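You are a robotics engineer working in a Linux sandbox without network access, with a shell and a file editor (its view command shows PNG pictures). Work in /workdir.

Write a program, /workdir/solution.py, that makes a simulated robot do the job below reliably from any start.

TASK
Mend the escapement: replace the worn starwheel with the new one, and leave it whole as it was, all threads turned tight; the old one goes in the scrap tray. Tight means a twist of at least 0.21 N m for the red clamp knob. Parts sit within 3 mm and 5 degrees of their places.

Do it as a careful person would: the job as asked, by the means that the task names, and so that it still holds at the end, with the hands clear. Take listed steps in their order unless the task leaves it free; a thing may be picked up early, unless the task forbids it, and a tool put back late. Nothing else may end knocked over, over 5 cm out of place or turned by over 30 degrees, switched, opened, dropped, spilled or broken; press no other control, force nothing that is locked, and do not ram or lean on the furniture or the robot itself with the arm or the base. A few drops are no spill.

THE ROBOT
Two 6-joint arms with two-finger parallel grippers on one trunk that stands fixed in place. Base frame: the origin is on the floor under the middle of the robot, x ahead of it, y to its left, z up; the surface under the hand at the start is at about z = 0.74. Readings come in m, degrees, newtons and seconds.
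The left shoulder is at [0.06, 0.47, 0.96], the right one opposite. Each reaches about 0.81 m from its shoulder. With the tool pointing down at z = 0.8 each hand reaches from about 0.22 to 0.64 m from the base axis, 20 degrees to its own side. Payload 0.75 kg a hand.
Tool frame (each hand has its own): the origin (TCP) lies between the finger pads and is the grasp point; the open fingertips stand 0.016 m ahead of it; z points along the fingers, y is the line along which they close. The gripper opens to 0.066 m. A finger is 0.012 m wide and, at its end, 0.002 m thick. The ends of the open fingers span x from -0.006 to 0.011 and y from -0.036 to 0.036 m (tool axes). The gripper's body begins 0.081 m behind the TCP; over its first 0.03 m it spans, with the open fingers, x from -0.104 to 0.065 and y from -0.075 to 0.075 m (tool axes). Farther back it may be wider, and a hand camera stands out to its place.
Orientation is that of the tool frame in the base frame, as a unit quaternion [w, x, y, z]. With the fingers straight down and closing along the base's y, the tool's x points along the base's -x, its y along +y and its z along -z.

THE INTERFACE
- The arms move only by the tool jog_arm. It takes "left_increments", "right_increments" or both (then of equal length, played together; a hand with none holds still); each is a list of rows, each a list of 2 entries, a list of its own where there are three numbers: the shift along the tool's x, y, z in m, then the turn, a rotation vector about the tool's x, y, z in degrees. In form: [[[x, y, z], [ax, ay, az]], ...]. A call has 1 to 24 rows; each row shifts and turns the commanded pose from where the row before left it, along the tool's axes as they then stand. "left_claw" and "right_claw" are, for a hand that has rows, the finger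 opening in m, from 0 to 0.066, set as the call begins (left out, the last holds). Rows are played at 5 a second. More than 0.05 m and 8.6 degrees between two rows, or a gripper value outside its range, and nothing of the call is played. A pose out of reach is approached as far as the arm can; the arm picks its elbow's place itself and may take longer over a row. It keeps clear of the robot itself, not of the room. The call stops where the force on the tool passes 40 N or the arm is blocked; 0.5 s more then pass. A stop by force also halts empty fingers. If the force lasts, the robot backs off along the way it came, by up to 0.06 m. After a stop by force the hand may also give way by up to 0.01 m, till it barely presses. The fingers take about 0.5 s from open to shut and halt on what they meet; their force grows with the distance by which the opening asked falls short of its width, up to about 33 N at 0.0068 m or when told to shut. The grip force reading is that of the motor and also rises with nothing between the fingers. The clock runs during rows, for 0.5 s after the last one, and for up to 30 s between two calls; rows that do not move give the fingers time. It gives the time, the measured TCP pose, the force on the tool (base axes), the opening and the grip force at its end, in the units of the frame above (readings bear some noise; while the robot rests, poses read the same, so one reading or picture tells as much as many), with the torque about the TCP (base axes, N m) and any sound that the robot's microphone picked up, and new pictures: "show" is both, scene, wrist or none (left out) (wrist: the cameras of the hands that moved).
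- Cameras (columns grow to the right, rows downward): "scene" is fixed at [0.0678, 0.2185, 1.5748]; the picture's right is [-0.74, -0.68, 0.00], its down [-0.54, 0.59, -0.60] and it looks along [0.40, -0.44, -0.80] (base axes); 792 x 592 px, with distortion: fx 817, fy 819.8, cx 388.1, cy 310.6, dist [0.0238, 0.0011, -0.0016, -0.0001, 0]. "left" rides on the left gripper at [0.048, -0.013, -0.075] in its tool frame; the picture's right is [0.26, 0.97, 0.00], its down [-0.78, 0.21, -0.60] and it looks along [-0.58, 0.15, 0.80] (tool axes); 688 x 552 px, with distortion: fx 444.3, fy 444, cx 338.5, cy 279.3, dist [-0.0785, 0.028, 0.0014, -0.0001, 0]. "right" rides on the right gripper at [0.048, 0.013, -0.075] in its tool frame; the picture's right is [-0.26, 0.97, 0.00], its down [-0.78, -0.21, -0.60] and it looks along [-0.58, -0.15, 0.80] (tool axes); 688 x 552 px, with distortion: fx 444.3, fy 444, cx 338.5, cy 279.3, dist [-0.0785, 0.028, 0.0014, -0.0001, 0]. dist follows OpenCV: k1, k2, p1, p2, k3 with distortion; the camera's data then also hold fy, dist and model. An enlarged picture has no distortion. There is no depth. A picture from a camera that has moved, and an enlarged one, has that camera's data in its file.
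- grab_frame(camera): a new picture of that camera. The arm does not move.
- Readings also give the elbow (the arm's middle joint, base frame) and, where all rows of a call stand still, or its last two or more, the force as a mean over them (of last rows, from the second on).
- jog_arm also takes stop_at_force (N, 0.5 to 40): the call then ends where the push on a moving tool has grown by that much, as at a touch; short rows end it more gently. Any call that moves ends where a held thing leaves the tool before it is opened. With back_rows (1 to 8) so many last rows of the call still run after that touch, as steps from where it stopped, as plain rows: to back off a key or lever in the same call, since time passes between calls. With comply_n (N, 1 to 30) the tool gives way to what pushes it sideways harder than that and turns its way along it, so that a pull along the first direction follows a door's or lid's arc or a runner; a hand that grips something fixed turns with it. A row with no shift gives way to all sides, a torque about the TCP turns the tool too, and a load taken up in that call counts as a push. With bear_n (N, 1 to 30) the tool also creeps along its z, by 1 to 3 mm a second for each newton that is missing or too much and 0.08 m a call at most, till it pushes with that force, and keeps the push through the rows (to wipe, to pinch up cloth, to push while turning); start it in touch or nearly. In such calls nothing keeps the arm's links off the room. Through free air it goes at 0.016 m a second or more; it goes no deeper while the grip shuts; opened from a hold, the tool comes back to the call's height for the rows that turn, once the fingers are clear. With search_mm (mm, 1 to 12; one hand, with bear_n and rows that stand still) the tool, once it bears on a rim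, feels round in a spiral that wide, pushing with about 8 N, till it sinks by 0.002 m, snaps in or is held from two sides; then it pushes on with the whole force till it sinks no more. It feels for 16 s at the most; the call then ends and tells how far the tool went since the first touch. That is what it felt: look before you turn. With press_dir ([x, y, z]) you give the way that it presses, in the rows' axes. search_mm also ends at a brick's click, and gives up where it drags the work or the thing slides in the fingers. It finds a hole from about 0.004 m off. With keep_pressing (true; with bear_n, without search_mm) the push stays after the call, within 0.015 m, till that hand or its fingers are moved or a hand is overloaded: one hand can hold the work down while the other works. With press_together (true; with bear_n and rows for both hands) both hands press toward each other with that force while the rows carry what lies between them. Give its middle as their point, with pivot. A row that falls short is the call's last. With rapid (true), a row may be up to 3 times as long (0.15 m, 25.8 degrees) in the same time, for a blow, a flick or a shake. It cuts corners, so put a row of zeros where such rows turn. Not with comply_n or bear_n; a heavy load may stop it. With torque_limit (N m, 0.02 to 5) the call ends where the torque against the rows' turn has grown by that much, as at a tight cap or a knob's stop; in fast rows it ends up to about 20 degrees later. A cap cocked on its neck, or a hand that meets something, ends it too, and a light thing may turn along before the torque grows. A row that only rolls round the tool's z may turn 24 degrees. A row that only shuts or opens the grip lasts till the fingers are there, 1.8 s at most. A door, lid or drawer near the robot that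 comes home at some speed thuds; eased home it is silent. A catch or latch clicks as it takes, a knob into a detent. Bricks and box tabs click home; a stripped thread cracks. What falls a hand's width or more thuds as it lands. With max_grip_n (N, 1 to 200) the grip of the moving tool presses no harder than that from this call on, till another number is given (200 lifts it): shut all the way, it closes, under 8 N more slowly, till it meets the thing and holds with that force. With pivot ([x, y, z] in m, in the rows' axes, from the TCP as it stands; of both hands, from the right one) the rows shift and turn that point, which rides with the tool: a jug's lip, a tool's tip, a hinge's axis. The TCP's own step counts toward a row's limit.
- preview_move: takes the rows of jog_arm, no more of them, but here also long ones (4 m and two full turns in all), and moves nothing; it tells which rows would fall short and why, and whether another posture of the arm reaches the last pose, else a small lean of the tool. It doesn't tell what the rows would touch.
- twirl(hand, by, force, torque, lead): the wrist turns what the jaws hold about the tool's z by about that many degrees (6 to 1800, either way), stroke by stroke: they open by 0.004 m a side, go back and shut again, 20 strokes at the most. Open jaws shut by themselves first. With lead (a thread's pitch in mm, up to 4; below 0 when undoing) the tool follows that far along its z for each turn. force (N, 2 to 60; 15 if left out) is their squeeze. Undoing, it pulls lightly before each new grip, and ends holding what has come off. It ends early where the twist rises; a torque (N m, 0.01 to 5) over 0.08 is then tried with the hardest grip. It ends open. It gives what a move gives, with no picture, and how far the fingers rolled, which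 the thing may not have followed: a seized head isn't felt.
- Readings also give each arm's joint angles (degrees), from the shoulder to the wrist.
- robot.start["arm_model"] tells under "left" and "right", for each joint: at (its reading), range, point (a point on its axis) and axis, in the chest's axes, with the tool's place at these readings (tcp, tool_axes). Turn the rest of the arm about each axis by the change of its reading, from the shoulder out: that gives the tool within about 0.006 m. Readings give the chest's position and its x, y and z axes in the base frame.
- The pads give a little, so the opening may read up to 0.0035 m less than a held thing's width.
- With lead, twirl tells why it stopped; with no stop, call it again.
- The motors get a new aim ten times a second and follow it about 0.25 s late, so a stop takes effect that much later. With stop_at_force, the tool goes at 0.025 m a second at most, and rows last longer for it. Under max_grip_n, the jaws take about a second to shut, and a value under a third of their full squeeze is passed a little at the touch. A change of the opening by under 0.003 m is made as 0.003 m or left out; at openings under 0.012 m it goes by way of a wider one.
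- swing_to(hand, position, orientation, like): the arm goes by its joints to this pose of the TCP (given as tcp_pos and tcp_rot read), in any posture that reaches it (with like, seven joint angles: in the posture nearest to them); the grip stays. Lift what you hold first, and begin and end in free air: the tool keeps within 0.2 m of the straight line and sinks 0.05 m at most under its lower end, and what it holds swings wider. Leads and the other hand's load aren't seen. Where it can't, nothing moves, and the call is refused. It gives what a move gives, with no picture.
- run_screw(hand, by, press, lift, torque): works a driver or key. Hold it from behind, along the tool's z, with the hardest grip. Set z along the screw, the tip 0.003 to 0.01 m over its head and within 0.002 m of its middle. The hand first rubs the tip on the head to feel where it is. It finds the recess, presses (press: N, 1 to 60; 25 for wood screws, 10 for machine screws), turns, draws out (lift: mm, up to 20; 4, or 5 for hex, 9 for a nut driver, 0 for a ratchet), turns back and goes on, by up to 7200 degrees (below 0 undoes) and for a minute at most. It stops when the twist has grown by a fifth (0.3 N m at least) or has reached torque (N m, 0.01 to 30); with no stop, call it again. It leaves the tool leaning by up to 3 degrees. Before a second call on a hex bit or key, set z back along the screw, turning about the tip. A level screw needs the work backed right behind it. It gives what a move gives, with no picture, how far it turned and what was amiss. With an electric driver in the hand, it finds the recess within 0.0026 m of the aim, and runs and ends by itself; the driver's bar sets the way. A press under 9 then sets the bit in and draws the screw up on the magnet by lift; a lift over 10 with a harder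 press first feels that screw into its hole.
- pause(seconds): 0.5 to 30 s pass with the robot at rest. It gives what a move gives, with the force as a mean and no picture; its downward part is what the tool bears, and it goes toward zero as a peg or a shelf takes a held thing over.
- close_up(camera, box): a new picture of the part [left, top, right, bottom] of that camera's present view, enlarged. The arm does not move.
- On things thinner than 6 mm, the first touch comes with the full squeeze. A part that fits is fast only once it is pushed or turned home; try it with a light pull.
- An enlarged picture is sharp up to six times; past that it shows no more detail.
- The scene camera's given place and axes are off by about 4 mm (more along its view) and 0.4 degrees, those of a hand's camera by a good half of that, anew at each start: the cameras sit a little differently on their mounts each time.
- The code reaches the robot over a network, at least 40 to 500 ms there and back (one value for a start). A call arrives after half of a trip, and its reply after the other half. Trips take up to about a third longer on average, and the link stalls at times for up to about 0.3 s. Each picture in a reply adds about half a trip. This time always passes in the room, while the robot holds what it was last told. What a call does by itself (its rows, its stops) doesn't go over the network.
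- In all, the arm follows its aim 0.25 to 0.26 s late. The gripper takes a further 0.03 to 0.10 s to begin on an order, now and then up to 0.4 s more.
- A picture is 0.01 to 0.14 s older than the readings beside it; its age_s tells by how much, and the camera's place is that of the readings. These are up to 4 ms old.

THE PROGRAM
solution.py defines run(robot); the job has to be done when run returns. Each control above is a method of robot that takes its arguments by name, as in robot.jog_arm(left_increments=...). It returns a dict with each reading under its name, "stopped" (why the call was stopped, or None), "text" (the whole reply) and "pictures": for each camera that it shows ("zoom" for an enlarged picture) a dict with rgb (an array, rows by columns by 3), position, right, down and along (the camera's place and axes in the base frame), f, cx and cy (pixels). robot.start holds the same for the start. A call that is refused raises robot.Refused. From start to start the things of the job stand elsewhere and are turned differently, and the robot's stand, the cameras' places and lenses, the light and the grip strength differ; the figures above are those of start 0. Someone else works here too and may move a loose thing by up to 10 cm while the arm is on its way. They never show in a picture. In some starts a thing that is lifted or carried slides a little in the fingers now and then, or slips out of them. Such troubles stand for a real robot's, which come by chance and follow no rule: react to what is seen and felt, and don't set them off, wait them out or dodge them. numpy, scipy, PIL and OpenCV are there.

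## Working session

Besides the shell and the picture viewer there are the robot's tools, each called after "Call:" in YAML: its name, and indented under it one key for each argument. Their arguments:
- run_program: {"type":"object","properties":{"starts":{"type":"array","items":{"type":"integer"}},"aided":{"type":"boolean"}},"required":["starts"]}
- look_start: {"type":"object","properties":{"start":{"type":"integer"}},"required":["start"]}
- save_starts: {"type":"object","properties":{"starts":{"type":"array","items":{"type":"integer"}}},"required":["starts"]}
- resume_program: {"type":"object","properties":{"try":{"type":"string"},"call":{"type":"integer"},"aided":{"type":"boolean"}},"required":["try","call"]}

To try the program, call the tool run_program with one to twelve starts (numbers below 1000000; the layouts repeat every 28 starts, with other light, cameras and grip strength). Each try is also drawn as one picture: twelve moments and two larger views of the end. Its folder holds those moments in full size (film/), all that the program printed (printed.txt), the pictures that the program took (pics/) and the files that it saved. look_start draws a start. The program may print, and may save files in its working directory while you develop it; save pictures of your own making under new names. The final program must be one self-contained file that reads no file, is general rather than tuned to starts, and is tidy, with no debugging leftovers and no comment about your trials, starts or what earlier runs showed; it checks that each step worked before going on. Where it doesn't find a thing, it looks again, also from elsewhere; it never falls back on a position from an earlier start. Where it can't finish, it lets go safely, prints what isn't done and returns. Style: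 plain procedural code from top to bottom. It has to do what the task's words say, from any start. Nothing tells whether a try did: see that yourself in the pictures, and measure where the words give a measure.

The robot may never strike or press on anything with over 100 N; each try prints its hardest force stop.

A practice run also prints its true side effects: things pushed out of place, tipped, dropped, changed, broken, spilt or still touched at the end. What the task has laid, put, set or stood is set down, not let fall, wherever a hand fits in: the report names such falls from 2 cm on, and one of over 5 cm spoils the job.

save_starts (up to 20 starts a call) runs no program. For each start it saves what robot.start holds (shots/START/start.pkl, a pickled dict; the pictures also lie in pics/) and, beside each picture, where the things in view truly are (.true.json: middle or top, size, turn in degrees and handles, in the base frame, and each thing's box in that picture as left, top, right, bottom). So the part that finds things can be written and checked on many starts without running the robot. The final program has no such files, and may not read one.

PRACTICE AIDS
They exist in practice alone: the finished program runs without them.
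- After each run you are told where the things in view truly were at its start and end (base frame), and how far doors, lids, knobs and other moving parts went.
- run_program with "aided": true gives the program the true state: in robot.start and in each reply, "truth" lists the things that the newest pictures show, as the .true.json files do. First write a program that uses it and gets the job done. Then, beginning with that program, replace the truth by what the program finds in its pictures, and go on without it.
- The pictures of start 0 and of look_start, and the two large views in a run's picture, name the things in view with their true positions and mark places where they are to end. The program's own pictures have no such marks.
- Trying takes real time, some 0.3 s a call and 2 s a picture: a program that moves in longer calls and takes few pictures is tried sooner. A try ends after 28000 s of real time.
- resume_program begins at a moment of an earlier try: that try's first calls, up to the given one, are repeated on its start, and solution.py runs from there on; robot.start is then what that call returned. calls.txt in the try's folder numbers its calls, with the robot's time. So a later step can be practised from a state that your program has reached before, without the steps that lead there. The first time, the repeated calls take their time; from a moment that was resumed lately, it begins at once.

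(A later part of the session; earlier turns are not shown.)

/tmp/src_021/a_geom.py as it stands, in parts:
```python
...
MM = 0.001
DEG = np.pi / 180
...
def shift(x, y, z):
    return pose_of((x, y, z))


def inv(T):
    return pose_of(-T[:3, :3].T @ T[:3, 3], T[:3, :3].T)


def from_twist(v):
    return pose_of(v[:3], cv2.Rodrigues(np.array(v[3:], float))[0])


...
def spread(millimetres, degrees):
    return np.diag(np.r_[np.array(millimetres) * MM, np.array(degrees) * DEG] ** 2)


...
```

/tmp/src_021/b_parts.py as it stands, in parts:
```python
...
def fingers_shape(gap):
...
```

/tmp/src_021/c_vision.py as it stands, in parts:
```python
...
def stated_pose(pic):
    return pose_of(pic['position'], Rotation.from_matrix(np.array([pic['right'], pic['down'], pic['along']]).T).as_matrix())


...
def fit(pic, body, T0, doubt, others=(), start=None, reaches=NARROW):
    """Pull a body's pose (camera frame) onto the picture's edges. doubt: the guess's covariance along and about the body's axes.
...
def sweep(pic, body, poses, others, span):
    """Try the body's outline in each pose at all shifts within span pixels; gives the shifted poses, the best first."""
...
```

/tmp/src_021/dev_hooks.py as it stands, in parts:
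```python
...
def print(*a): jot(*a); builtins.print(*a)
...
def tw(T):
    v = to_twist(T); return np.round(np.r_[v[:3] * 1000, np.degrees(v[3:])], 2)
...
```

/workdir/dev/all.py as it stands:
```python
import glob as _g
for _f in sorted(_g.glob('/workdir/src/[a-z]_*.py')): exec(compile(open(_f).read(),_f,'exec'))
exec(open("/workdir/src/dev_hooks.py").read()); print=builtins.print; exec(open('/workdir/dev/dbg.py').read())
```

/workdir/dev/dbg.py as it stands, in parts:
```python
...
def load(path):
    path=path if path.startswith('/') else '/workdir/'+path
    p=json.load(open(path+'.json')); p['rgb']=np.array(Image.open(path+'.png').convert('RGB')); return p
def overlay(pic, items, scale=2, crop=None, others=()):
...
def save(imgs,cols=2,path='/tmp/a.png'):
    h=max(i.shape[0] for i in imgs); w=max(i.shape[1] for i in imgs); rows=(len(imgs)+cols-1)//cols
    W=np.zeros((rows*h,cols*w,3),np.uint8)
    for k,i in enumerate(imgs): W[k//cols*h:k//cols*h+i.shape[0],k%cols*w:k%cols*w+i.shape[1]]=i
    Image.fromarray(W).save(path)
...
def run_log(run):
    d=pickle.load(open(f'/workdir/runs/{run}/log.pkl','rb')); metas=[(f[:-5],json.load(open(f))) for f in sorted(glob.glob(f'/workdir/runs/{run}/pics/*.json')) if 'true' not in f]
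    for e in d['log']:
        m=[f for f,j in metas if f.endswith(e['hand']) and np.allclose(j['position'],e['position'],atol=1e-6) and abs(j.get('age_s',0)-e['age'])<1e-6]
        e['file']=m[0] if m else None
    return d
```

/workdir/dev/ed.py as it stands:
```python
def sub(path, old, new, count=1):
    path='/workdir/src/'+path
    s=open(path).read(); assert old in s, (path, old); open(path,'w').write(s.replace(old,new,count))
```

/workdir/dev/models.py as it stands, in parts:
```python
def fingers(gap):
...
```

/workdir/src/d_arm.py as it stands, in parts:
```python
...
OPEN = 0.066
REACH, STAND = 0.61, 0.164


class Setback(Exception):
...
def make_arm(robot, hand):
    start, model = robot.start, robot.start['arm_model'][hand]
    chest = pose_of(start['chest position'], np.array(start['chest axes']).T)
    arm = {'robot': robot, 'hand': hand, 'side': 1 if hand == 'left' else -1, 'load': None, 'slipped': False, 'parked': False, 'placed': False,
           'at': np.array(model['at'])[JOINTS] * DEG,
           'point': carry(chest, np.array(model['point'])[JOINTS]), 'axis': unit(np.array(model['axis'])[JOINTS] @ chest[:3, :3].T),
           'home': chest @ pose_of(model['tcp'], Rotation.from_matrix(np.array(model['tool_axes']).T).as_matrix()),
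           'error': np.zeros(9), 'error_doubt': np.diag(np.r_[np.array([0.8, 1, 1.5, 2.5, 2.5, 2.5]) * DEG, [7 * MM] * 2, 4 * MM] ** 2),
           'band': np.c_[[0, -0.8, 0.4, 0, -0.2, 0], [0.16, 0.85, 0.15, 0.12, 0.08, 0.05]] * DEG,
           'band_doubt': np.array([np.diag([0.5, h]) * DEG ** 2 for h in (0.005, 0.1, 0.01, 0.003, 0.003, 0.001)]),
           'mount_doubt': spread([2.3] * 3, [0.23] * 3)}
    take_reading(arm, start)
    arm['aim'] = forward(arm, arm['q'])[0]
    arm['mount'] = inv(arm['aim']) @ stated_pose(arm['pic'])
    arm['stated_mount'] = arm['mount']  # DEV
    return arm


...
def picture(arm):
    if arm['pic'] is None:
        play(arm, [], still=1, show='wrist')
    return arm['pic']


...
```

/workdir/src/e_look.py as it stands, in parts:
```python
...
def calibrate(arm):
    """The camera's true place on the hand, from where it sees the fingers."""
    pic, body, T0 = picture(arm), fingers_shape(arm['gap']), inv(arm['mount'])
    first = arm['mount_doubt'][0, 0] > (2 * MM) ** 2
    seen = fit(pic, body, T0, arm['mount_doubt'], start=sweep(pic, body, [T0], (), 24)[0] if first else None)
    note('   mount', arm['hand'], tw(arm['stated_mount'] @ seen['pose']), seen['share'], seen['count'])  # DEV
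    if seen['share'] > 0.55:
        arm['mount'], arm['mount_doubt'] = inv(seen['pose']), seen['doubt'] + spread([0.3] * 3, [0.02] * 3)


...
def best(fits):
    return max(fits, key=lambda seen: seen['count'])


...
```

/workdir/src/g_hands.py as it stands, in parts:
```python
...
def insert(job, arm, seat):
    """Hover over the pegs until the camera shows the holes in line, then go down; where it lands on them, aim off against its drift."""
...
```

```bash
cd /workdir; python dev/digest.py 022 | cut -c1-260; n=$(grep -n "PLAN yellow" runs/022_start32/notes.txt | head -1 | cut -d: -f1); sed -n "$n,+75p" runs/022_start32/notes.txt | cut -c1-200
```

```text
## 022_start28 housing:0.72 knob:0.79 held knob:0.83 guard:0.92 held guard:0.97 worn:0.60 held worn:0.81 scrap tray:0.99 new:0.70 held new:0.87 | hovers 7 stops [' [-0.92 -0.93 -0.76 -0.03 0.03 -0.39]', ' [ 0.48 0.22 0.23 0.4 -0.07 0.36]', ' [-0.6 -0.28 5.98 0
   plans ['red table right 45.0 0', 'yellow table right 89.917 0', 'worn tray right 45.0 5', 'new housing left -60.0 15', 'yellow housing right 89.884 0', 'red housing right 60.0 0']
   BAD: ['251.6 housing 0.0 0', '259.8 housing 0.0 0']
   The red clamp knob was turned tight with 0.42 N m.
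   The escapement is mended.
## 022_start29 housing:0.72 knob:0.75 held knob:0.82 guard:0.92 held guard:0.91 worn:0.67 held worn:0.75 scrap tray:0.71 new:0.69 held new:0.70 | hovers 4 stops [' [ 1.28 -0.19 -0.25 0.62 -0.9 0.17]', ' [ 0.15 -0.52 0. -0.13 0.08 0.2 ]', ' [ 0.57 0.62 6.07 0.0
   plans ['red table right 60.0 0', 'yellow table left -89.979 0', 'worn tray right 60.0 5', 'new housing left 0.0 0', 'yellow housing left -89.057 0', 'red housing right 60.0 0']
   BAD: ['240.3 housing 0.0 0', '248.2 housing 0.0 0', '248.2 worn starwheel 0.47 74', '261.8 housing 0.0 0', '272.6 housing 0.0 0', '275.4 housing 0.0 0', '278.1 housing 0.0 0', '285.6 housing 0.0 0', '290.2 housing 0.0 0']
   Trying again: the worn starwheel is not seen in the tray.
   The red clamp knob was turned tight with 0.38 N m.
   The escapement is mended.
## 022_start30 housing:0.67 knob:0.75 held knob:0.81 guard:0.97 held guard:0.97 worn:0.61 held worn:0.80 scrap tray:1.00 new:0.66 held new:0.60 | hovers 4 stops [' [-0.29 -0.57 -0.31 -0.05 -0.14 -0.03]', ' [ 0.49 0.61 0.12 -0.02 0.07 0.12]', ' [1.38 2.49 9.12 
   plans ['red table right 45.0 0', 'yellow table right 90.242 0', 'worn tray right 45.0 0', 'new table left -45.0 0', 'new housing right 15.0 0', 'yellow housing right 89.88 0', 'red housing right 60.0 0']
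   BAD: ['228.4 housing 0.0 0', '235.9 housing 0.0 0', '269.4 housing 0.0 0', '272.3 housing 0.0 0', '275.1 housing 0.0 0', '281.2 housing 0.0 0', '285.6 housing 0.0 0', '385.0 housing 1.0 35', '392.9 housing 1.0 18', '397.5 housing 1.0 26']
   The red clamp knob was turned tight with 0.38 N m.
   The escapement is mended.
## 022_start31 housing:0.68 knob:0.80 held knob:0.79 guard:0.93 held guard:0.93 worn:0.67 held worn:0.81 scrap tray:0.99 new:0.58 held new:0.66 | hovers 5 stops [' [-0.28 0.43 0.57 0.62 0.51 0.52]', ' [ 0.14 0.59 0.12 0.12 -0.11 0.2 ]', ' [-0.26 -0.45 5.73 -0.
   plans ['red table right 45.0 0', 'yellow table right 90.437 0', 'worn tray right 60.0 0', 'new housing right 0.0 0', 'yellow housing right 91.517 0', 'red housing right 90.0 0']
   BAD: ['207.0 worn starwheel 0.46 47', '230.7 housing 0.0 0', '238.1 housing 0.33 9']
   The red clamp knob was turned tight with 0.41 N m.
   The escapement is mended.
## 022_start32 housing:0.67 knob:0.84 held knob:0.87 guard:0.99 | hovers 0 stops []
   plans ['red table right 45.0 0', 'yellow table right 89.853 0', 'yellow table right 89.585 0', 'yellow table right 89.572 0', 'yellow table right -90.304 0', 'yellow table right 89.716 0', 'yellow table right -90.281 0', 'yellow table right 89.705 0', 'yell
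   Trying again: the fingers did not get round the yellow guard.
   Trying again: the fingers did not get round the yellow guard.
   Trying again: the fingers did not get round the yellow guard.
   Trying again: the fingers did not get round the yellow guard.
   Trying again: the fingers did not get round the yellow guard.
   !! 382.5 right stopped in row 3 (right hand): the force on the tool passed its limit at 40 N (the readings are from after the stop); the commanded pose is now the measured one []
   Trying again: the fingers did not get round the yellow guard.
   Trying again: the fingers did not get round the yellow guard.
   Trying again: the fingers did not get round the yellow guard.
   Trying again: the fingers did not get round the yellow guard.
   Trying again: the fingers did not get round the yellow guard.
   Trying again: the fingers did not get round the yellow guard.
   Trying again: the fingers did not get round the yellow guard.
   Stopped: the yellow guard could not be put on the table.
   Not done: the worn starwheel is not in the tray.
   Not done: the new starwheel is not on the housing.
   Not done: the red clamp knob is not tight on the housing.
## 022_start33 housing:0.74 knob:0.75 held knob:0.79 guard:0.98 held guard:0.90 worn:0.70 held worn:0.74 scrap tray:0.75 new:0.72 held new:0.83 | hovers 6 stops [' [-0.59 -0.37 -0.19 0.09 0.16 -0.54]', ' [ 0.57 -0.54 -0.05 -0.03 0.02 0.23]', ' [-0.26 0.46 6.87
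   plans ['red table right 45.0 0', 'yellow table left -89.959 0', 'worn tray right 60.0 15', 'new housing left -45.0 10', 'yellow housing left -88.868 0', 'red housing right 60.0 0']
   BAD: ['288.2 housing 0.0 0', '297.2 housing 0.0 0']
   The red clamp knob was turned tight with 0.43 N m.
   The escapement is mended.
## 022_start34 housing:0.62 knob:0.82 held knob:0.80 guard:0.98 held guard:0.90 worn:0.77 held worn:0.82 scrap tray:0.96 new:0.62 held new:0.86 | hovers 10 stops [' [-0.27 -0.75 -0.95 0.45 -0.84 0.78]', ' [ 0.43 -0.59 2.93 -3.16 -0.06 0.15]', ' [ 1.64 -1.35 20
   plans ['red table right 45.0 0', 'yellow table left -89.725 0', 'worn tray right 45.0 15', 'new housing left -75.0 5', 'yellow housing left -89.385 0', 'red housing right 60.0 0', 'red table left -60.0 0', 'red housing right 60.0 0']
   BAD: ['257.0 housing 0.0 0', '265.1 housing 0.0 0', '293.7 housing 1.0 32', '298.6 housing 0.0 0', '486.0 red clamp knob 0.0 0']
   Trying again: the red clamp knob is not where it was.
   The red clamp knob was turned tight with 0.39 N m.
   The escapement is mended.
## 022_start35 housing:0.72 knob:0.80 held knob:0.86 guard:0.96 held guard:0.91 worn:0.67 held worn:0.85 scrap tray:0.98 new:0.76 held new:0.90 | hovers 7 stops [' [ 0.82 -0.37 -0.95 1.04 0.42 -0.11]', ' [ 0.53 -0.72 0.08 0.01 0.03 0.22]', ' [-0.69 -0.22 5.98 
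   plans ['red table right 45.0 0', 'yellow table left -89.566 0', 'worn tray right 60.0 5', 'new housing left -45.0 0', 'yellow housing left -89.613 0', 'red housing right 60.0 0']
   BAD: ['238.1 housing 1.0 35', '295.6 housing 0.0 0', '305.4 housing 0.0 0', '432.8 housing 1.0 31', '440.5 housing 0.0 0', '446.4 housing 1.0 21']
   The red clamp knob was turned tight with 0.44 N m.
   The escapement is mended.
## 022_start36 housing:0.68 knob:0.72 held knob:0.79 guard:0.96 held guard:0.92 worn:0.65 held worn:0.82 scrap tray:0.91 new:0.66 held new:0.80 | hovers 6 stops [' [-0.68 -0.8 12.88 -0.14 0.17 0.25]', ' [-0.05 -0.18 -0.14 -0.04 -0.37 0.51]', ' [ 0.39 -0.46 -0.
   plans ['red table left -45.0 0', 'red table left -15.0 0', 'yellow table left -90.019 0', 'worn table left -45.0 0', 'worn tray right 60.0 15', 'new housing left -60.0 0', 'yellow housing left -90.017 0', 'red housing left -45.0 0']
   BAD: ['242.2 housing 1.0 32', '249.1 housing 1.0 34', '302.9 housing 0.0 0', '311.1 housing 1.0 18', '341.5 housing 1.0 29', '349.6 housing 1.0 26', '354.6 housing 0.0 0', '363.5 housing 0.0 0', '371.0 housing 0.0 0', '474.6 housing 1.0 32', '480.8 housing 
   Trying again: the fingers did not get round the red clamp knob.
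   The red clamp knob was turned tight with 0.42 N m.
   The escapement is mended.
## 022_start37 housing:0.71 knob:0.80 held knob:0.87 guard:0.94 held guard:0.92 worn:0.62 held worn:0.82 scrap tray:0.90 new:0.56 held new:0.84 | hovers 4 stops [' [ 0.71 -0.32 -0.81 1.2 0.26 0.41]', ' [-0.09 0.02 -0.09 -0.06 0.11 0.12]', ' [-0.36 -0.06 5.96 0
   plans ['red table left -45.0 0', 'yellow table left -89.804 0', 'worn table left -45.0 5', 'worn tray right 60.0 10', 'new housing left 0.0 0', 'yellow housing left -89.178 0', 'red housing left -60.0 0']
   BAD: ['229.5 housing 0.69 11', '235.9 housing 0.4 20', '292.5 housing 0.0 0', '299.8 housing 0.0 0', '319.7 housing 1.0 23', '322.6 housing 0.0 0', '325.3 housing 0.0 0', '329.6 housing 0.0 0', '387.5 housing 1.0 28']
   The red clamp knob was turned tight with 0.39 N m.
   The escapement is mended.
## 022_start38 housing:0.68 knob:0.77 held knob:0.75 guard:0.95 held guard:0.88 worn:0.57 held worn:0.78 scrap tray:0.74 new:0.73 held new:0.81 | hovers 4 stops [' [ 0.49 -0.46 -0.77 0.79 0.38 0.6 ]', ' [ 0.41 -0.62 -0.05 -0.08 0.22 0.07]', ' [-0.3 -0.51 5.97 
   plans ['red table right 60.0 0', 'yellow table left -90.349 0', 'worn tray right 60.0 10', 'new housing left -15.0 0', 'yellow housing left -89.888 0', 'red housing right 45.0 0']
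   BAD: ['266.0 housing 0.0 0', '274.8 housing 0.0 0', '289.7 housing 1.0 27', '293.1 housing 0.0 0', '296.3 housing 0.0 0', '299.5 housing 0.0 0', '304.7 housing 0.0 0']
   The red clamp knob was turned tight with 0.38 N m.
   The escapement is mended.
## 022_start39 housing:0.77 knob:0.86 held knob:0.85 guard:0.94 held guard:0.97 worn:0.75 held worn:0.87 scrap tray:1.00 new:0.73 held new:0.83 | hovers 3 stops [' [ 0.64 -0.84 -0.38 -0.49 -0.2 -0.61]', ' [ 0.45 0.33 0.25 0.23 -0.2 0.26]', ' [-0.45 0.54 6. 0.6
   plans ['red table right 45.0 0', 'yellow table right 89.642 0', 'worn tray right 45.0 5', 'new housing left -15.0 15', 'yellow housing right 89.908 0', 'red housing right 60.0 0']
   BAD: ['245.9 housing 0.0 0', '253.6 housing 0.0 0', '287.7 housing 1.0 33', '290.8 housing 0.0 0', '295.2 housing 1.0 29']
   The red clamp knob was turned tight with 0.39 N m.
   The escapement is mended.
PLAN yellow guard on the table right 89.853 0 [280.    30.   740.     0.     0.    -0.15]
   mount right [-1.32  3.33 -1.75 -0.02 -0.02 -0.14] 0.613 87
   JUMP 0.544 229
   see 170.0 housing [-2.42  3.15  1.28  0.25  0.2   0.11] 0.87 426 
   see 170.0 yellow guard [-0.16  0.35 -0.08 -0.09 -0.   -0.16] 1.0 157 
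      miss [-0.63  0.04  1.15] [0.03 0.13 0.25]
   see 173.6 housing [ 0.24  0.39 -0.09 -0.02  0.06  0.06] 0.92 431 
   see 173.6 yellow guard [-0.06  0.14 -0.03 -0.02  0.01 -0.04] 1.0 156 
      miss [0.52 0.4  1.72] [ 0.02 -0.16 -0.09]
   see 176.4 housing [-0.01 -0.06 -0.3  -0.    0.05 -0.02] 0.93 416 
   see 176.4 yellow guard [-0.04  0.04 -0.03  0.01  0.02 -0.03] 1.0 153 
      miss [-0.63 -0.74 -6.03] [-0.28  0.03 -0.75]
      miss [-0.72 -0.64 -6.03] [-0.17  0.16 -0.59]
      miss [-0.83 -0.65 -6.03] [-0.27  0.14 -0.61]
      miss [-0.82 -0.74 -6.13] [-0.18  0.27 -0.56]
   see 184.0 housing [ 0.15 -0.11  0.01  0.01  0.06 -0.05] 0.94 383 
   see 184.0 yellow guard [-0.04  0.03 -0.02  0.02  0.03 -0.02] 1.0 149 
   grasp miss [-0.54 -0.84 -6.12]
Trying again: the fingers did not get round the yellow guard.
===== setback call 95 housing:397,-78,740,-0 yellow:397,-78,774,-0 worn:397,-78,766,-0 new:416,95,740,14 scrap:387,-269,740,117 red:290,-80,740,-0
   mount right [-1.31  3.36 -1.79 -0.02 -0.02 -0.14] 0.599 85
   see 190.9 housing [ 2.49 -1.84  1.05 -0.11 -0.01  0.01] 0.88 643 
   mount right [-1.31  3.35 -1.79 -0.02 -0.02 -0.14] 0.577 82
   see 193.5 housing [-0.48 -0.41  0.03 -0.01  0.04 -0.07] 0.91 542 
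   mount right [-1.31  3.36 -1.8  -0.02 -0.02 -0.13] 0.606 86
   see 195.8 housing [-0.02 -0.25 -0.    0.03  0.1   0.1 ] 0.93 576 
   spot yellow guard [ 393.8  -102.94  730.27   -2.1     8.9    80.93] 0.0 0
   spot yellow guard [ 817.39 -133.64  740.     -0.      0.     -0.  ] 0.0 0
   spot yellow guard [396.48 -77.79 774.18  -0.07   0.45  -0.42] 0.959 179
===== recovered call 104 housing:397,-78,740,-0 yellow:396,-78,774,-0 worn:397,-78,766,-0 new:416,95,740,14 scrap:387,-269,740,117 red:290,-80,740,-0
   spot new starwheel [415.72  94.9  741.04   0.22  -0.43  13.97] 0.722 158
   spot scrap tray [ 387.05 -267.69  742.93   -0.3    -0.24  117.05] 0.868 164
   spot red clamp knob [687.16 -54.47 737.9   -0.16   0.2   26.54] 0.344 44
PLAN yellow guard on the table right 89.585 0 [280.    30.   740.     0.     0.    -0.15]
   mount right [-1.31  3.36 -1.78 -0.02 -0.02 -0.14] 0.613 87
   see 208.6 housing [-0.62  1.99 -0.43  0.02 -0.05  0.05] 0.92 440 
   see 208.6 yellow guard [ 0.07  0.07 -0.05 -0.05  0.   -0.  ] 1.0 150 
      miss [-0.92 -0.72  2.39] [-0.24 -0.06 -0.29]
   see 211.3 housing [-0.19  0.39  0.23  0.06 -0.04  0.03] 0.92 425 
   see 211.3 yellow guard [ 0.03  0.01 -0.01 -0.02  0.01 -0.01] 1.0 151 
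      miss [-1.08  1.65  2.14] [ 0.32 -0.06  0.46]
      miss [-0.43 -0.57 -2.27] [-0.36  0.42  0.01]
   see 215.6 housing [ 0.14 -0.51  0.04 -0.02 -0.01 -0.02] 0.93 417 
   see 215.6 yellow guard [ 0.    0.   -0.    0.    0.01  0.01] 1.0 151 
      miss [-0.38 -1.28 -5.81] [-0.19  0.03 -0.76]
      miss [-0.49 -1.17 -5.81] [-0.29  0.08 -0.62]
      miss [-0.58 -1.17 -5.91] [-0.25  0.19 -0.61]
      miss [-0.59 -1.17 -5.91] [-0.27  0.21 -0.51]
   see 223.2 housing [-0.12  0.34 -0.14  0.07  0.02 -0.04] 0.94 377 
   see 223.2 yellow guard [ 0.01  0.04 -0.04  0.03  0.02  0.02] 1.0 147 
   grasp miss [-0.68 -0.86 -6.05]
Trying again: the fingers did not get round the yellow guard.
===== setback call 119 housing:397,-78,740,-0 yellow:397,-78,774,-0 worn:397,-78,766,-0 new:416,95,740,14 scrap:387,-269,740,117 red:290,-80,740,-0
   mount right [-1.31  3.36 -1.81 -0.02 -0.02 -0.14] 0.599 85
   see 230.0 housing [ 1.18 -2.28  0.03 -0.17  0.   -0.04] 0.87 661 
   mount right [-1.31  3.35 -1.8  -0.02 -0.02 -0.15] 0.585 83
   see 232.5 housing [-0.21 -0.15  0.15  0.   -0.02 -0.03] 0.92 549 
   mount right [-1.3   3.35 -1.77 -0.03 -0.03 -0.16] 0.62 88
   see 234.9 housing [-0.04 -0.29 -0.2   0.03  0.09  0.02] 0.92 533 
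   spot yellow guard [ 392.45 -102.94  730.75   -1.95    8.88   81.33] 0.0 0
   spot yellow guard [ 816.7 -133.6  740.    -0.     0.     0. ] 0.0 0
   spot yellow guard [396.46 -77.78 774.18  -0.02   0.48  -0.43] 0.966 176
===== recovered call 128 housing:397,-78,740,-0 yellow:396,-78,774,-0 worn:397,-78,766,-0 new:416,95,740,14 scrap:387,-269,740,117 red:290,-80,740,-0
   spot new starwheel [415.72  94.92 741.05   0.25  -0.47  13.94] 0.729 159
   spot scrap tray [ 387.04 -267.55  743.01   -0.24   -0.24  116.99] 0.884 167
   spot red clamp knob [687.54 -54.87 737.49  -0.05   0.2   30.08] 0.353 47
PLAN yellow guard on the table right 89.572 0 [280.    30.   740.     0.     0.    -0.15]
   mount right [-1.3   3.34 -1.76 -0.03 -0.02 -0.17] 0.62 88
   see 247.0 housing [-0.52  2.14  0.1   0.08 -0.1   0.  ] 0.92 440 
   see 247.0 yellow guard [ 0.08  0.05 -0.05 -0.05 -0.    0.  ] 1.0 153 
      miss [-0.12  0.44  1.48] [ 0.06 -0.08  0.78]
   see 249.8 housing [-0.08  0.09 -0.01  0.01 -0.03  0.05] 0.92 429 
   see 249.8 yellow guard [ 0.03  0.03 -0.03 -0.02  0.    0.  ] 1.0 153 
      miss [-0.43  0.3   0.89] [ 0.19  0.13 -0.31]
   see 252.5 housing [-0.1  -0.14  0.06 -0.   -0.    0.03] 0.95 420 
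   see 252.5 yellow guard [ 0.02 -0.   -0.    0.    0.01  0.  ] 1.0 152 
```

View /workdir/runs/022_start32/film.png

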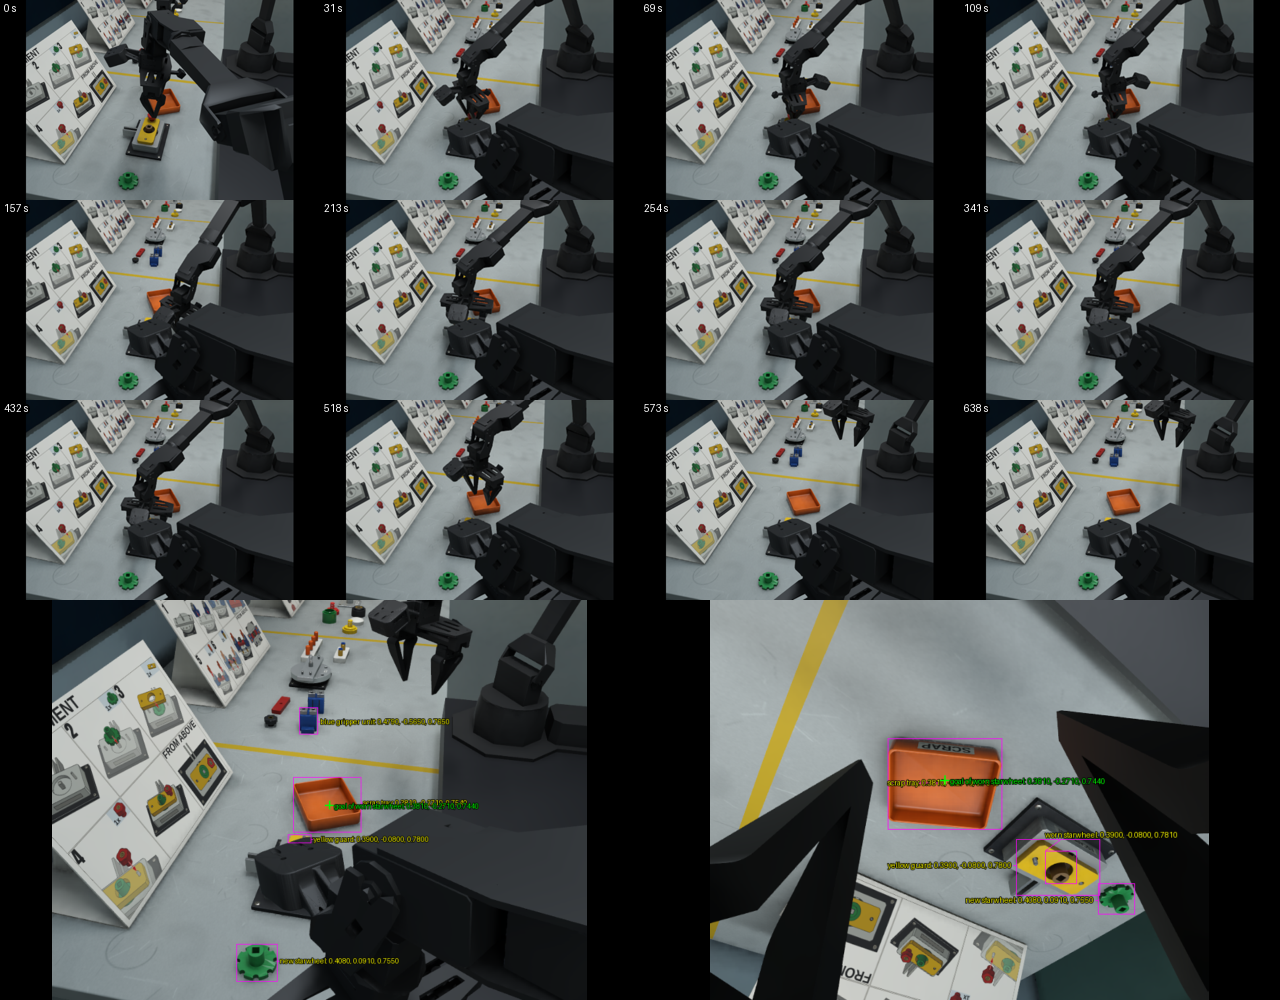

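```bash
cd /workdir; cat dev/show.py; grep -h "mount" runs/022_start32/notes.txt | head -8; for s in 28 29 30 31 33 34 35 36 37 38 39; do echo $s $(grep -h "mount right" runs/022_start$s/notes.txt | sed -n '2p') $(grep -h "mount left" runs/022_start$s/notes.txt | sed -n '2p'); done; python dev/show.py 022_start32 184.0,176.4
```

```text
import sys
exec(open('/workdir/dev/all.py').read())
run=sys.argv[1]; ts=[float(t) for t in sys.argv[2].split(',')]; sc=float(sys.argv[3]) if len(sys.argv)>3 else .75
d=run_log(run); ims=[]
for t in ts:
    es=[e for e in d['log'] if abs(e['time']-t)<.06]
    pic=load(es[0]['file']); items=[]
    for e in es:
        n=e['name'].replace('held ','')
        if n==HOUSING:
            job={'at':e['at']}; fast=[m for m,T in e['at'].items() if m in (GUARD,WORN,NEW) and np.linalg.norm((T-seat_of(job,m))[:3,3])<.003]
            items.append((whole_shape(job,[m for m in fast if m not in [x['name'] for x in es]]),e['seen']['pose']))
        else: items.append((PARTS[n]['body'],e['seen']['pose']))
    ims.append(overlay(pic,items,1,others=[(fingers_shape(es[0]['gap']),inv(es[0]['mount']),.001)]))
save([cv2.resize(i,None,fx=sc,fy=sc,interpolation=cv2.INTER_AREA) for i in ims],min(len(ims),int(1600/688/sc)))
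   mount right [-1.46  3.4  -1.55  0.02  0.02 -0.04] 0.599 85
   mount right [-1.46  3.4  -1.58  0.01  0.01 -0.03] 0.582 82
   mount right [-1.31  2.75 -1.73  0.   -0.01 -0.11] 0.612 90
   mount right [-1.32  3.33 -1.75 -0.02 -0.02 -0.14] 0.613 87
   mount right [-1.31  3.36 -1.79 -0.02 -0.02 -0.14] 0.599 85
   mount right [-1.31  3.35 -1.79 -0.02 -0.02 -0.14] 0.577 82
   mount right [-1.31  3.36 -1.8  -0.02 -0.02 -0.13] 0.606 86
   mount right [-1.31  3.36 -1.78 -0.02 -0.02 -0.14] 0.613 87
28 mount right [-1.27 0.89 0.58 0.12 0.11 -0.16] 0.951 136 mount left [-3.18 1.19 0.82 0.18 -0.03 -0.01] 0.924 134
29 mount right [-0.61 2.6 0.15 -0.14 0.06 -0.05] 0.944 134 mount left [ 3.23 -1.47 -2.86 0.14 -0.04 0.17] 0.993 139
30 mount right [-4.24 2. 2.14 -0.04 0.07 -0.12] 0.932 136 mount left [ 1.55 -0.64 2.41 -0.02 -0.14 0.21] 1.0 144
31 mount right [-1.87 1.08 4.09 0.01 -0.07 -0.16] 0.952 140
33 mount right [-1.93 -1.69 3.29 0.04 0.06 0.12] 0.979 142 mount left [ 0.06 0.22 3.58 -0.09 -0.03 0.3 ] 0.952 140
34 mount right [ 0.26 1.07 3.95 -0.01 -0.07 -0.06] 0.903 131 mount left [ 0.8 0.84 -0.29 0.09 -0.19 -0.04] 0.93 132
35 mount right [-0.57 -0.43 -0.06 -0.02 -0.1 -0.04] 0.923 132 mount left [-1.24 -0.96 0.17 0.07 -0.1 0.11] 0.889 128
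36 mount right [ 2.19 0.57 0.53 0.1 0.05 -0.11] 0.965 136 mount left [-1.96 -1.18 -1.18 0.1 -0. 0.14] 0.832 119
37 mount right [ 0.18 -1.56 -1.01 0.12 0.08 -0.08] 0.993 141 mount left [0.91 0.51 0.21 0.05 0.01 0.07] 0.958 137
38 mount right [ 1.56 -0.48 -3.49 0.08 -0.1 -0.03] 0.957 133 mount left [ 1.32 -1.04 -0.56 0.01 0.06 0.05] 0.979 139
39 mount right [-0.65 0.81 4.67 -0.03 0.09 -0.08] 0.938 137 mount left [-2.56 1.68 -0.02 0.07 -0.12 0.09] 0.966 140
```

View /tmp/a.png

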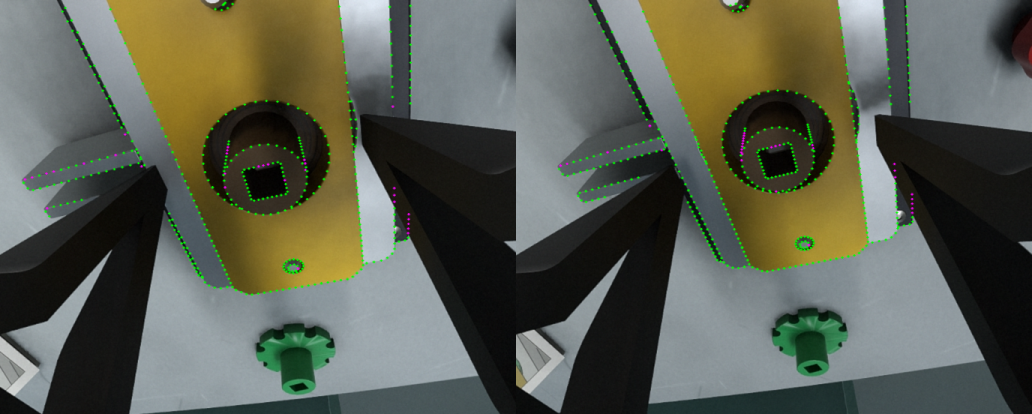

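```bash
cd /workdir; cat dev/all.py | head -60; ls runs/022_start32/pics | head -12
```

```text
import glob as _g
for _f in sorted(_g.glob('/workdir/src/[a-z]_*.py')): exec(compile(open(_f).read(),_f,'exec'))
exec(open("/workdir/src/dev_hooks.py").read()); print=builtins.print; exec(open('/workdir/dev/dbg.py').read())
000_left.json
000_left.png
000_right.json
000_right.png
000_scene.json
000_scene.png
004_scene.json
004_scene.png
008_right.json
008_right.png
010_right.json
010_right.png
```

```bash
cd /workdir; cat dev/dbg.py
```

```text
import json, pickle
from PIL import Image
def load(path):
    path=path if path.startswith('/') else '/workdir/'+path
    p=json.load(open(path+'.json')); p['rgb']=np.array(Image.open(path+'.png').convert('RGB')); return p
def overlay(pic, items, scale=2, crop=None, others=()):
    img=cv2.resize(pic['rgb'],None,fx=scale,fy=scale,interpolation=cv2.INTER_CUBIC)
    for body,T in items:
        oth=[(b,t,0.0) for b,t in items if b is not body]+list(others)
        k,uv,n,tone,sure=seen_edges(pic,body,T,oth,True)
        if not len(k): continue
        off,st=find_steps(pic,uv,n,tone,2)
        for (u,v),o,s in zip(uv,off,st):
            c=(0,255,0) if abs(o)<1 and s>5 else (255,0,255)
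            cv2.circle(img,(int(round(((u+.5)*scale-.5)*16)),int(round(((v+.5)*scale-.5)*16))),16,c,-1,cv2.LINE_AA,4)
    if crop: img=img[int(crop[1]*scale):int(crop[3]*scale),int(crop[0]*scale):int(crop[2]*scale)]
    return img
def save(imgs,cols=2,path='/tmp/a.png'):
    h=max(i.shape[0] for i in imgs); w=max(i.shape[1] for i in imgs); rows=(len(imgs)+cols-1)//cols
    W=np.zeros((rows*h,cols*w,3),np.uint8)
    for k,i in enumerate(imgs): W[k//cols*h:k//cols*h+i.shape[0],k%cols*w:k%cols*w+i.shape[1]]=i
    Image.fromarray(W).save(path)
def tw(T):
    v=to_twist(T); return np.round(np.r_[v[:3]*1000,np.degrees(v[3:])],2)
np.set_printoptions(precision=2,suppress=True,linewidth=200)
import glob
def run_log(run):
    d=pickle.load(open(f'/workdir/runs/{run}/log.pkl','rb')); metas=[(f[:-5],json.load(open(f))) for f in sorted(glob.glob(f'/workdir/runs/{run}/pics/*.json')) if 'true' not in f]
    for e in d['log']:
        m=[f for f,j in metas if f.endswith(e['hand']) and np.allclose(j['position'],e['position'],atol=1e-6) and abs(j.get('age_s',0)-e['age'])<1e-6]
        e['file']=m[0] if m else None
    return d
```

```bash
cd /workdir; cat > /tmp/c1.py <<'E'
exec(open('/workdir/dev/all.py').read())
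d=run_log('022_start32')
es=[e for e in d['log'] if e['hand']=='right']
e=es[0]; pic=load(e['file']); print(e['time'],e['gap'],e['file'])
arm=[a for a in d['state']['arms'] if a['hand']=='right'][0]
S=arm['stated_mount']; body=fingers_shape(e['gap']); T0=inv(S); D=spread([2.3]*3,[.23]*3)
res=[]
for z in (-6,-3,0,3,6):
    st=sweep(pic,body,[T0@shift(0,0,z*MM)],(),24)[0]
    s=fit(pic,body,T0,D,start=st); print(z,tw(S@st),tw(S@s['pose']),s['share'],s['count']); res.append(s)
b=best(res)
save([overlay(pic,[(body,inv(e['mount']))],1),overlay(pic,[(body,b['pose'])],1)])
E
python /tmp/c1.py
```

```text
15.3 0.066 /workdir/runs/022_start32/pics/008_right
-6 [-0.84  3.32 -6.05 -1.83 -0.48 -1.33] [-1.58  3.57 -2.07 -0.08  0.02  0.31] 0.5571428571428572 78
-3 [-1.58  3.63 -3.51 -1.94 -1.04 -1.43] [-1.57  3.56 -2.04 -0.07  0.01  0.28] 0.5642857142857143 79
0 [-1.86  3.25 -0.72 -1.69 -1.24 -1.25] [-1.46  3.4  -1.55  0.02  0.02 -0.04] 0.5985915492957746 85
3 [-3.75  0.73  0.72 -0.21 -2.72 -0.51] [-4.32  0.71  5.31 -0.    0.01 -0.08] 0.9664429530201343 144
6 [-4.23  0.65  3.48 -0.15 -2.96 -0.51] [-4.32  0.71  5.31 -0.    0.01 -0.08] 0.9664429530201343 144
```

View /tmp/a.png

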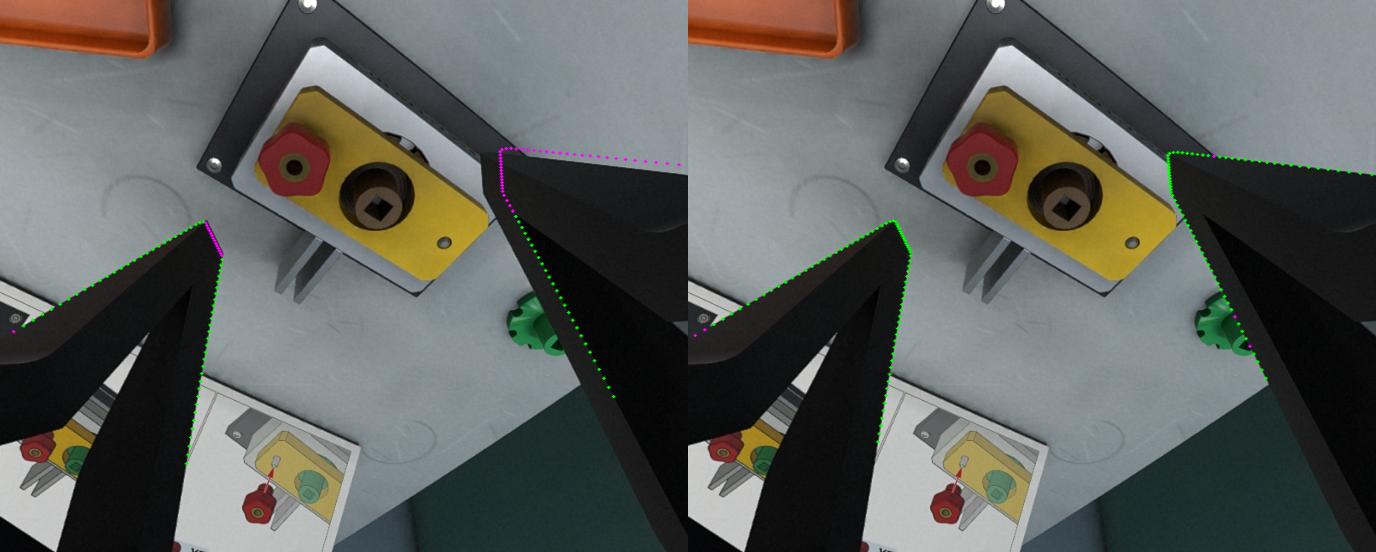

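```bash
cd /workdir; cat > /tmp/e3.py <<'E'
import sys; sys.path.insert(0,'/workdir/dev')
from ed import sub
sub('e_look.py', '''    """The camera's true place on the hand, from where it sees the fingers."""
    pic, body, T0 = picture(arm), fingers_shape(arm['gap']), inv(arm['mount'])
    first = arm['mount_doubt'][0, 0] > (2 * MM) ** 2
    seen = fit(pic, body, T0, arm['mount_doubt'], start=sweep(pic, body, [T0], (), 24)[0] if first else None)
''', '''    """The camera's true place on the hand, from where it sees the fingers. A poor fit may have found only one of them."""
    pic, body, T0 = picture(arm), fingers_shape(arm['gap']), inv(arm['stated_mount'])
    seen = fit(pic, body, inv(arm['mount']), arm['mount_doubt'])
    if seen['share'] < 0.85:
        starts = sweep(pic, body, [shift(0, 0, z * MM) @ T0 for z in range(-10, 11, 2)], (), 42)
        rival = best(fit(pic, body, T0, MOUNT_DOUBT, start=start) for start in starts)
        if rival['count'] > 1.1 * seen['count']:
            seen = rival
''')
sub('e_look.py', '''    if seen['share'] > 0.55:
        arm['mount'], arm['mount_doubt']''', '''    if seen['share'] > 0.65:
        arm['mount'], arm['mount_doubt']''')
sub('d_arm.py', '''REACH, STAND = 0.61, 0.164
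''', '''REACH, STAND = 0.61, 0.164
MOUNT_DOUBT = spread([2.3] * 3, [0.23] * 3)
''')
sub('d_arm.py', "'mount_doubt': spread([2.3] * 3, [0.23] * 3)}", "'mount_doubt': MOUNT_DOUBT}")
sub('d_arm.py', '''    arm['mount'] = inv(arm['aim']) @ stated_pose(arm['pic'])
    arm['stated_mount'] = arm['mount']  # DEV
''', '''    arm['mount'] = arm['stated_mount'] = inv(arm['aim']) @ stated_pose(arm['pic'])
''')
E
python /tmp/e3.py
cat runs/02[12]*/notes.txt | grep "   mount" | awk '{print $(NF-1)}' | sort -n | awk '{a[NR]=$1} END{for(p=0;p<=20;p++) printf "%s ", a[int(1+p*(NR-1)/20)]; print NR}'
cat > /tmp/c2.py <<'E'
exec(open('/workdir/dev/all.py').read())
import time,sys
from multiprocessing import Pool
def note(*a): pass
def one(run):
    try: d=run_log(run)
    except Exception as ex: return []
    out=[]
    for arm0 in d['state']['arms']:
        es=[e for e in d['log'] if e['hand']==arm0['hand'] and e['file'] and e['gap']>0.06 and not e['load']]
        if not es: continue
        rng=np.random.default_rng(hash(run)%1000)
        e=es[0]; truth=arm0['mount']
        for k in range(4):
            S=arm0['stated_mount'] if k==0 else truth@from_twist(np.r_[rng.normal(0,3,3)*MM,rng.normal(0,.25,3)*DEG])
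            arm={'hand':arm0['hand'],'pic':load(e['file']),'gap':e['gap'],'mount':S,'stated_mount':S,'mount_doubt':MOUNT_DOUBT}
            t=time.process_time(); calibrate(arm); t=time.process_time()-t
            out.append((run,arm['hand'],k,tw(inv(truth)@S),tw(inv(truth)@arm['mount']),t))
    return out
runs=[r.split('/')[-1] for r in sorted(glob.glob('/workdir/runs/02[12]*'))]
with Pool(4) as p: R=sum(p.map(one,runs),[])
print(len(R),'mean t',np.mean([r[5] for r in R]))
for r in R:
    if np.linalg.norm(r[4][:3])>0.9: print(*r)
E
OMP_NUM_THREADS=1 python /tmp/c2.py
```

```text
0.549 0.599 0.613 0.627 0.801 0.854 0.885 0.917 0.931 0.947 0.958 0.966 0.972 0.979 0.986 0.986 0.993 0.993 1.0 1.0 1.0 325
184 mean t 0.3043809610380436
022_start32 right 0 [ 3.34  1.35 -1.16 -0.01  0.15 -0.12] [ 1.59  1.3  -7.8  -0.02  0.1  -0.05] 0.480301635
022_start32 right 1 [ 2.75 -2.23  3.03  0.29  0.48  0.07] [ 1.13  1.54 -7.78  0.14  0.33 -0.05] 0.5034373750000007
022_start32 right 2 [-1.44  6.98  3.33  0.07 -0.19  0.01] [ 1.98  1.27 -7.76 -0.01 -0.1  -0.05] 0.5988518860000003
022_start32 right 3 [ 1.05  0.4   3.28 -0.16 -0.78 -0.4 ] [ 2.98  1.   -7.66 -0.15 -0.62 -0.11] 0.5959982270000008
022_start36 left 3 [-2.36  2.23  5.77 -0.19 -0.78  0.16] [ 0.89 -0.17  0.25 -0.12 -0.49  0.  ] 0.4097804319999998
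022_start36 right 3 [-2.36  2.23  5.77 -0.19 -0.78  0.16] [ 0.88 -0.36  0.37 -0.15 -0.47 -0.01] 0.46968883099999914
```

```bash
cd /workdir; grep -E "see [0-9.]+ (new|worn) starwheel" runs/022*/notes.txt | awk '{ if ($NF=="BAD") s=$(NF-2); else s=$(NF-1); if (s<0.68) print }' | cut -c6-150; echo; grep -n -B22 -A3 "did not get round" runs/022_start36/notes.txt | cut -c1-170
```

```text
022_start28/notes.txt:   see 225.1 worn starwheel [ 0.06  0.05  0.   -0.01 -0.   -0.05] 0.6 55 
022_start28/notes.txt:   see 234.0 worn starwheel [ 0.08  0.05 -0.04 -0.02  0.02 -0.14] 0.65 52 
022_start29/notes.txt:   see 214.3 worn starwheel [ 0.07  0.06 -0.01 -0.01 -0.   -0.17] 0.67 62 
022_start29/notes.txt:   see 248.2 worn starwheel [ 1.75  2.29  3.61  0.66 -0.27  1.  ] 0.47 74 BAD
022_start30/notes.txt:   see 208.9 worn starwheel [ 0.01  0.04  0.01  0.   -0.   -0.08] 0.61 58 
022_start30/notes.txt:   see 299.7 new starwheel [-0.7  -0.49  0.19  0.24  0.    0.07] 0.67 125 
022_start30/notes.txt:   see 327.0 new starwheel [ 0.09  0.44  0.21  0.17 -0.08 -0.04] 0.66 97 
022_start31/notes.txt:   see 207.0 worn starwheel [ 0.05  0.04 -0.01 -0.01 -0.01  0.07] 0.46 47 BAD
022_start31/notes.txt:   see 213.8 worn starwheel [ 0.04  0.05  0.02 -0.   -0.    0.02] 0.67 61 
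022_start31/notes.txt:   see 260.8 new starwheel [-0.23 -0.06  0.23  0.13  0.12 -0.11] 0.58 117 
022_start31/notes.txt:   see 269.5 new starwheel [ 0.15 -0.28  0.2   0.11  0.17  0.09] 0.62 100 
022_start31/notes.txt:   see 312.7 new starwheel [ 0.38 -0.43  0.11  0.05  0.04 -0.07] 0.61 57 
022_start34/notes.txt:   see 333.4 new starwheel [-0.14  0.05  0.04 -0.   -0.01 -0.1 ] 0.62 55 
022_start35/notes.txt:   see 267.3 worn starwheel [ 0.07  0.05 -0.   -0.01 -0.01  0.  ] 0.67 61 
022_start36/notes.txt:   see 286.0 worn starwheel [ 0.02 -0.02 -0.01 -0.01  0.   -0.06] 0.67 62 
022_start36/notes.txt:   see 288.6 worn starwheel [-0.03 -0.05  0.01 -0.01 -0.    0.13] 0.65 61 
022_start36/notes.txt:   see 383.7 new starwheel [ 4.05  2.58  0.59  0.21 -0.12  0.88] 0.66 136 
022_start36/notes.txt:   see 459.2 new starwheel [-0.17  0.24 -0.02 -0.02 -0.02 -0.03] 0.67 57 
022_start37/notes.txt:   see 208.8 worn starwheel [ 0.04 -0.01 -0.01 -0.    0.    0.02] 0.62 59 
022_start37/notes.txt:   see 362.3 new starwheel [-0.15 -0.16  0.03  0.01 -0.02 -0.02] 0.56 54 
022_start38/notes.txt:   see 239.1 worn starwheel [ 0.11  0.05 -0.01  0.    0.01 -0.1 ] 0.57 54 

7-   spot scrap tray [ 554.74 -121.84  743.2     1.18   -1.32   96.88] 0.963 181
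8-PLAN red clamp knob on the table left -45.0 0 [380.   120.   740.     0.     0.    -0.02]
9-   mount left [-1.97 -1.2  -1.18  0.06 -0.01  0.11] 0.972 139
10-   see 17.3 housing [ 4.32  4.3  -1.78  2.08 -1.34 -2.06] 0.89 562 
11-   mount left [-1.96 -1.18 -1.18  0.1  -0.    0.14] 0.832 119
12-   see 19.9 housing [ 0.52  0.3   0.12  0.08 -0.02  0.03] 0.88 484 
13-   mount left [-2.05 -1.17 -1.    0.11 -0.03  0.15] 0.993 145
14-   see 23.7 housing [-1.29  0.76 -0.31  0.02  0.21 -0.07] 0.87 409 
15-   see 23.7 red clamp knob [-0.16 -0.11 -0.14  0.   -0.   -0.05] 0.98 108 
16-      miss [-0.84  0.99  1.54] [ 0.08 -0.23  0.25]
17-   see 26.5 housing [ 0.21 -0.07  0.2  -0.02 -0.01  0.03] 0.73 335 
18-   see 26.5 red clamp knob [-0.04  0.02  0.02 -0.   -0.01  0.1 ] 0.98 108 
19-      miss [-0.03 -0.48  3.13] [-0.13  0.16 -0.  ]
20-   see 30.1 housing [0.12 0.28 0.07 0.04 0.02 0.  ] 0.88 331 
21-   see 30.1 red clamp knob [-0.06 -0.   -0.05 -0.01 -0.01 -0.21] 0.98 108 
22-      miss [ 1.44 -1.3   3.81] [-0.36 -0.24  0.18]
23-      miss [-0.68  0.2  -2.7 ] [ 0.05  0.21 -0.35]
24-      miss [ 1.03 -0.6   1.39] [-0.18 -0.19 -0.15]
25-      miss [-0.78  0.91 -2.92] [0.09 0.11 0.24]
26-   see 38.2 housing [-0.06 -0.15  0.09 -0.05  0.02  0.03] 0.83 280 
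27-   see 38.2 red clamp knob [ 0.    0.01 -0.05 -0.01 -0.01 -0.18] 0.95 105 
28-   grasp miss [-1.09  1.13 -3.84]
29:Trying again: the fingers did not get round the red clamp knob.
30-===== setback call 21 housing:489,120,740,-0 red:488,76,785,-0 yellow:489,120,774,-0 worn:489,120,766,-0 scrap:555,-122,740,97 new:455,283,740,65
31-   mount left [-1.97 -1.18 -1.17  0.13 -0.02  0.17] 0.986 141
32-   see 45.9 housing [ 0.2  -0.38 -0.34  0.02 -0.11 -0.06] 0.89 552 
```

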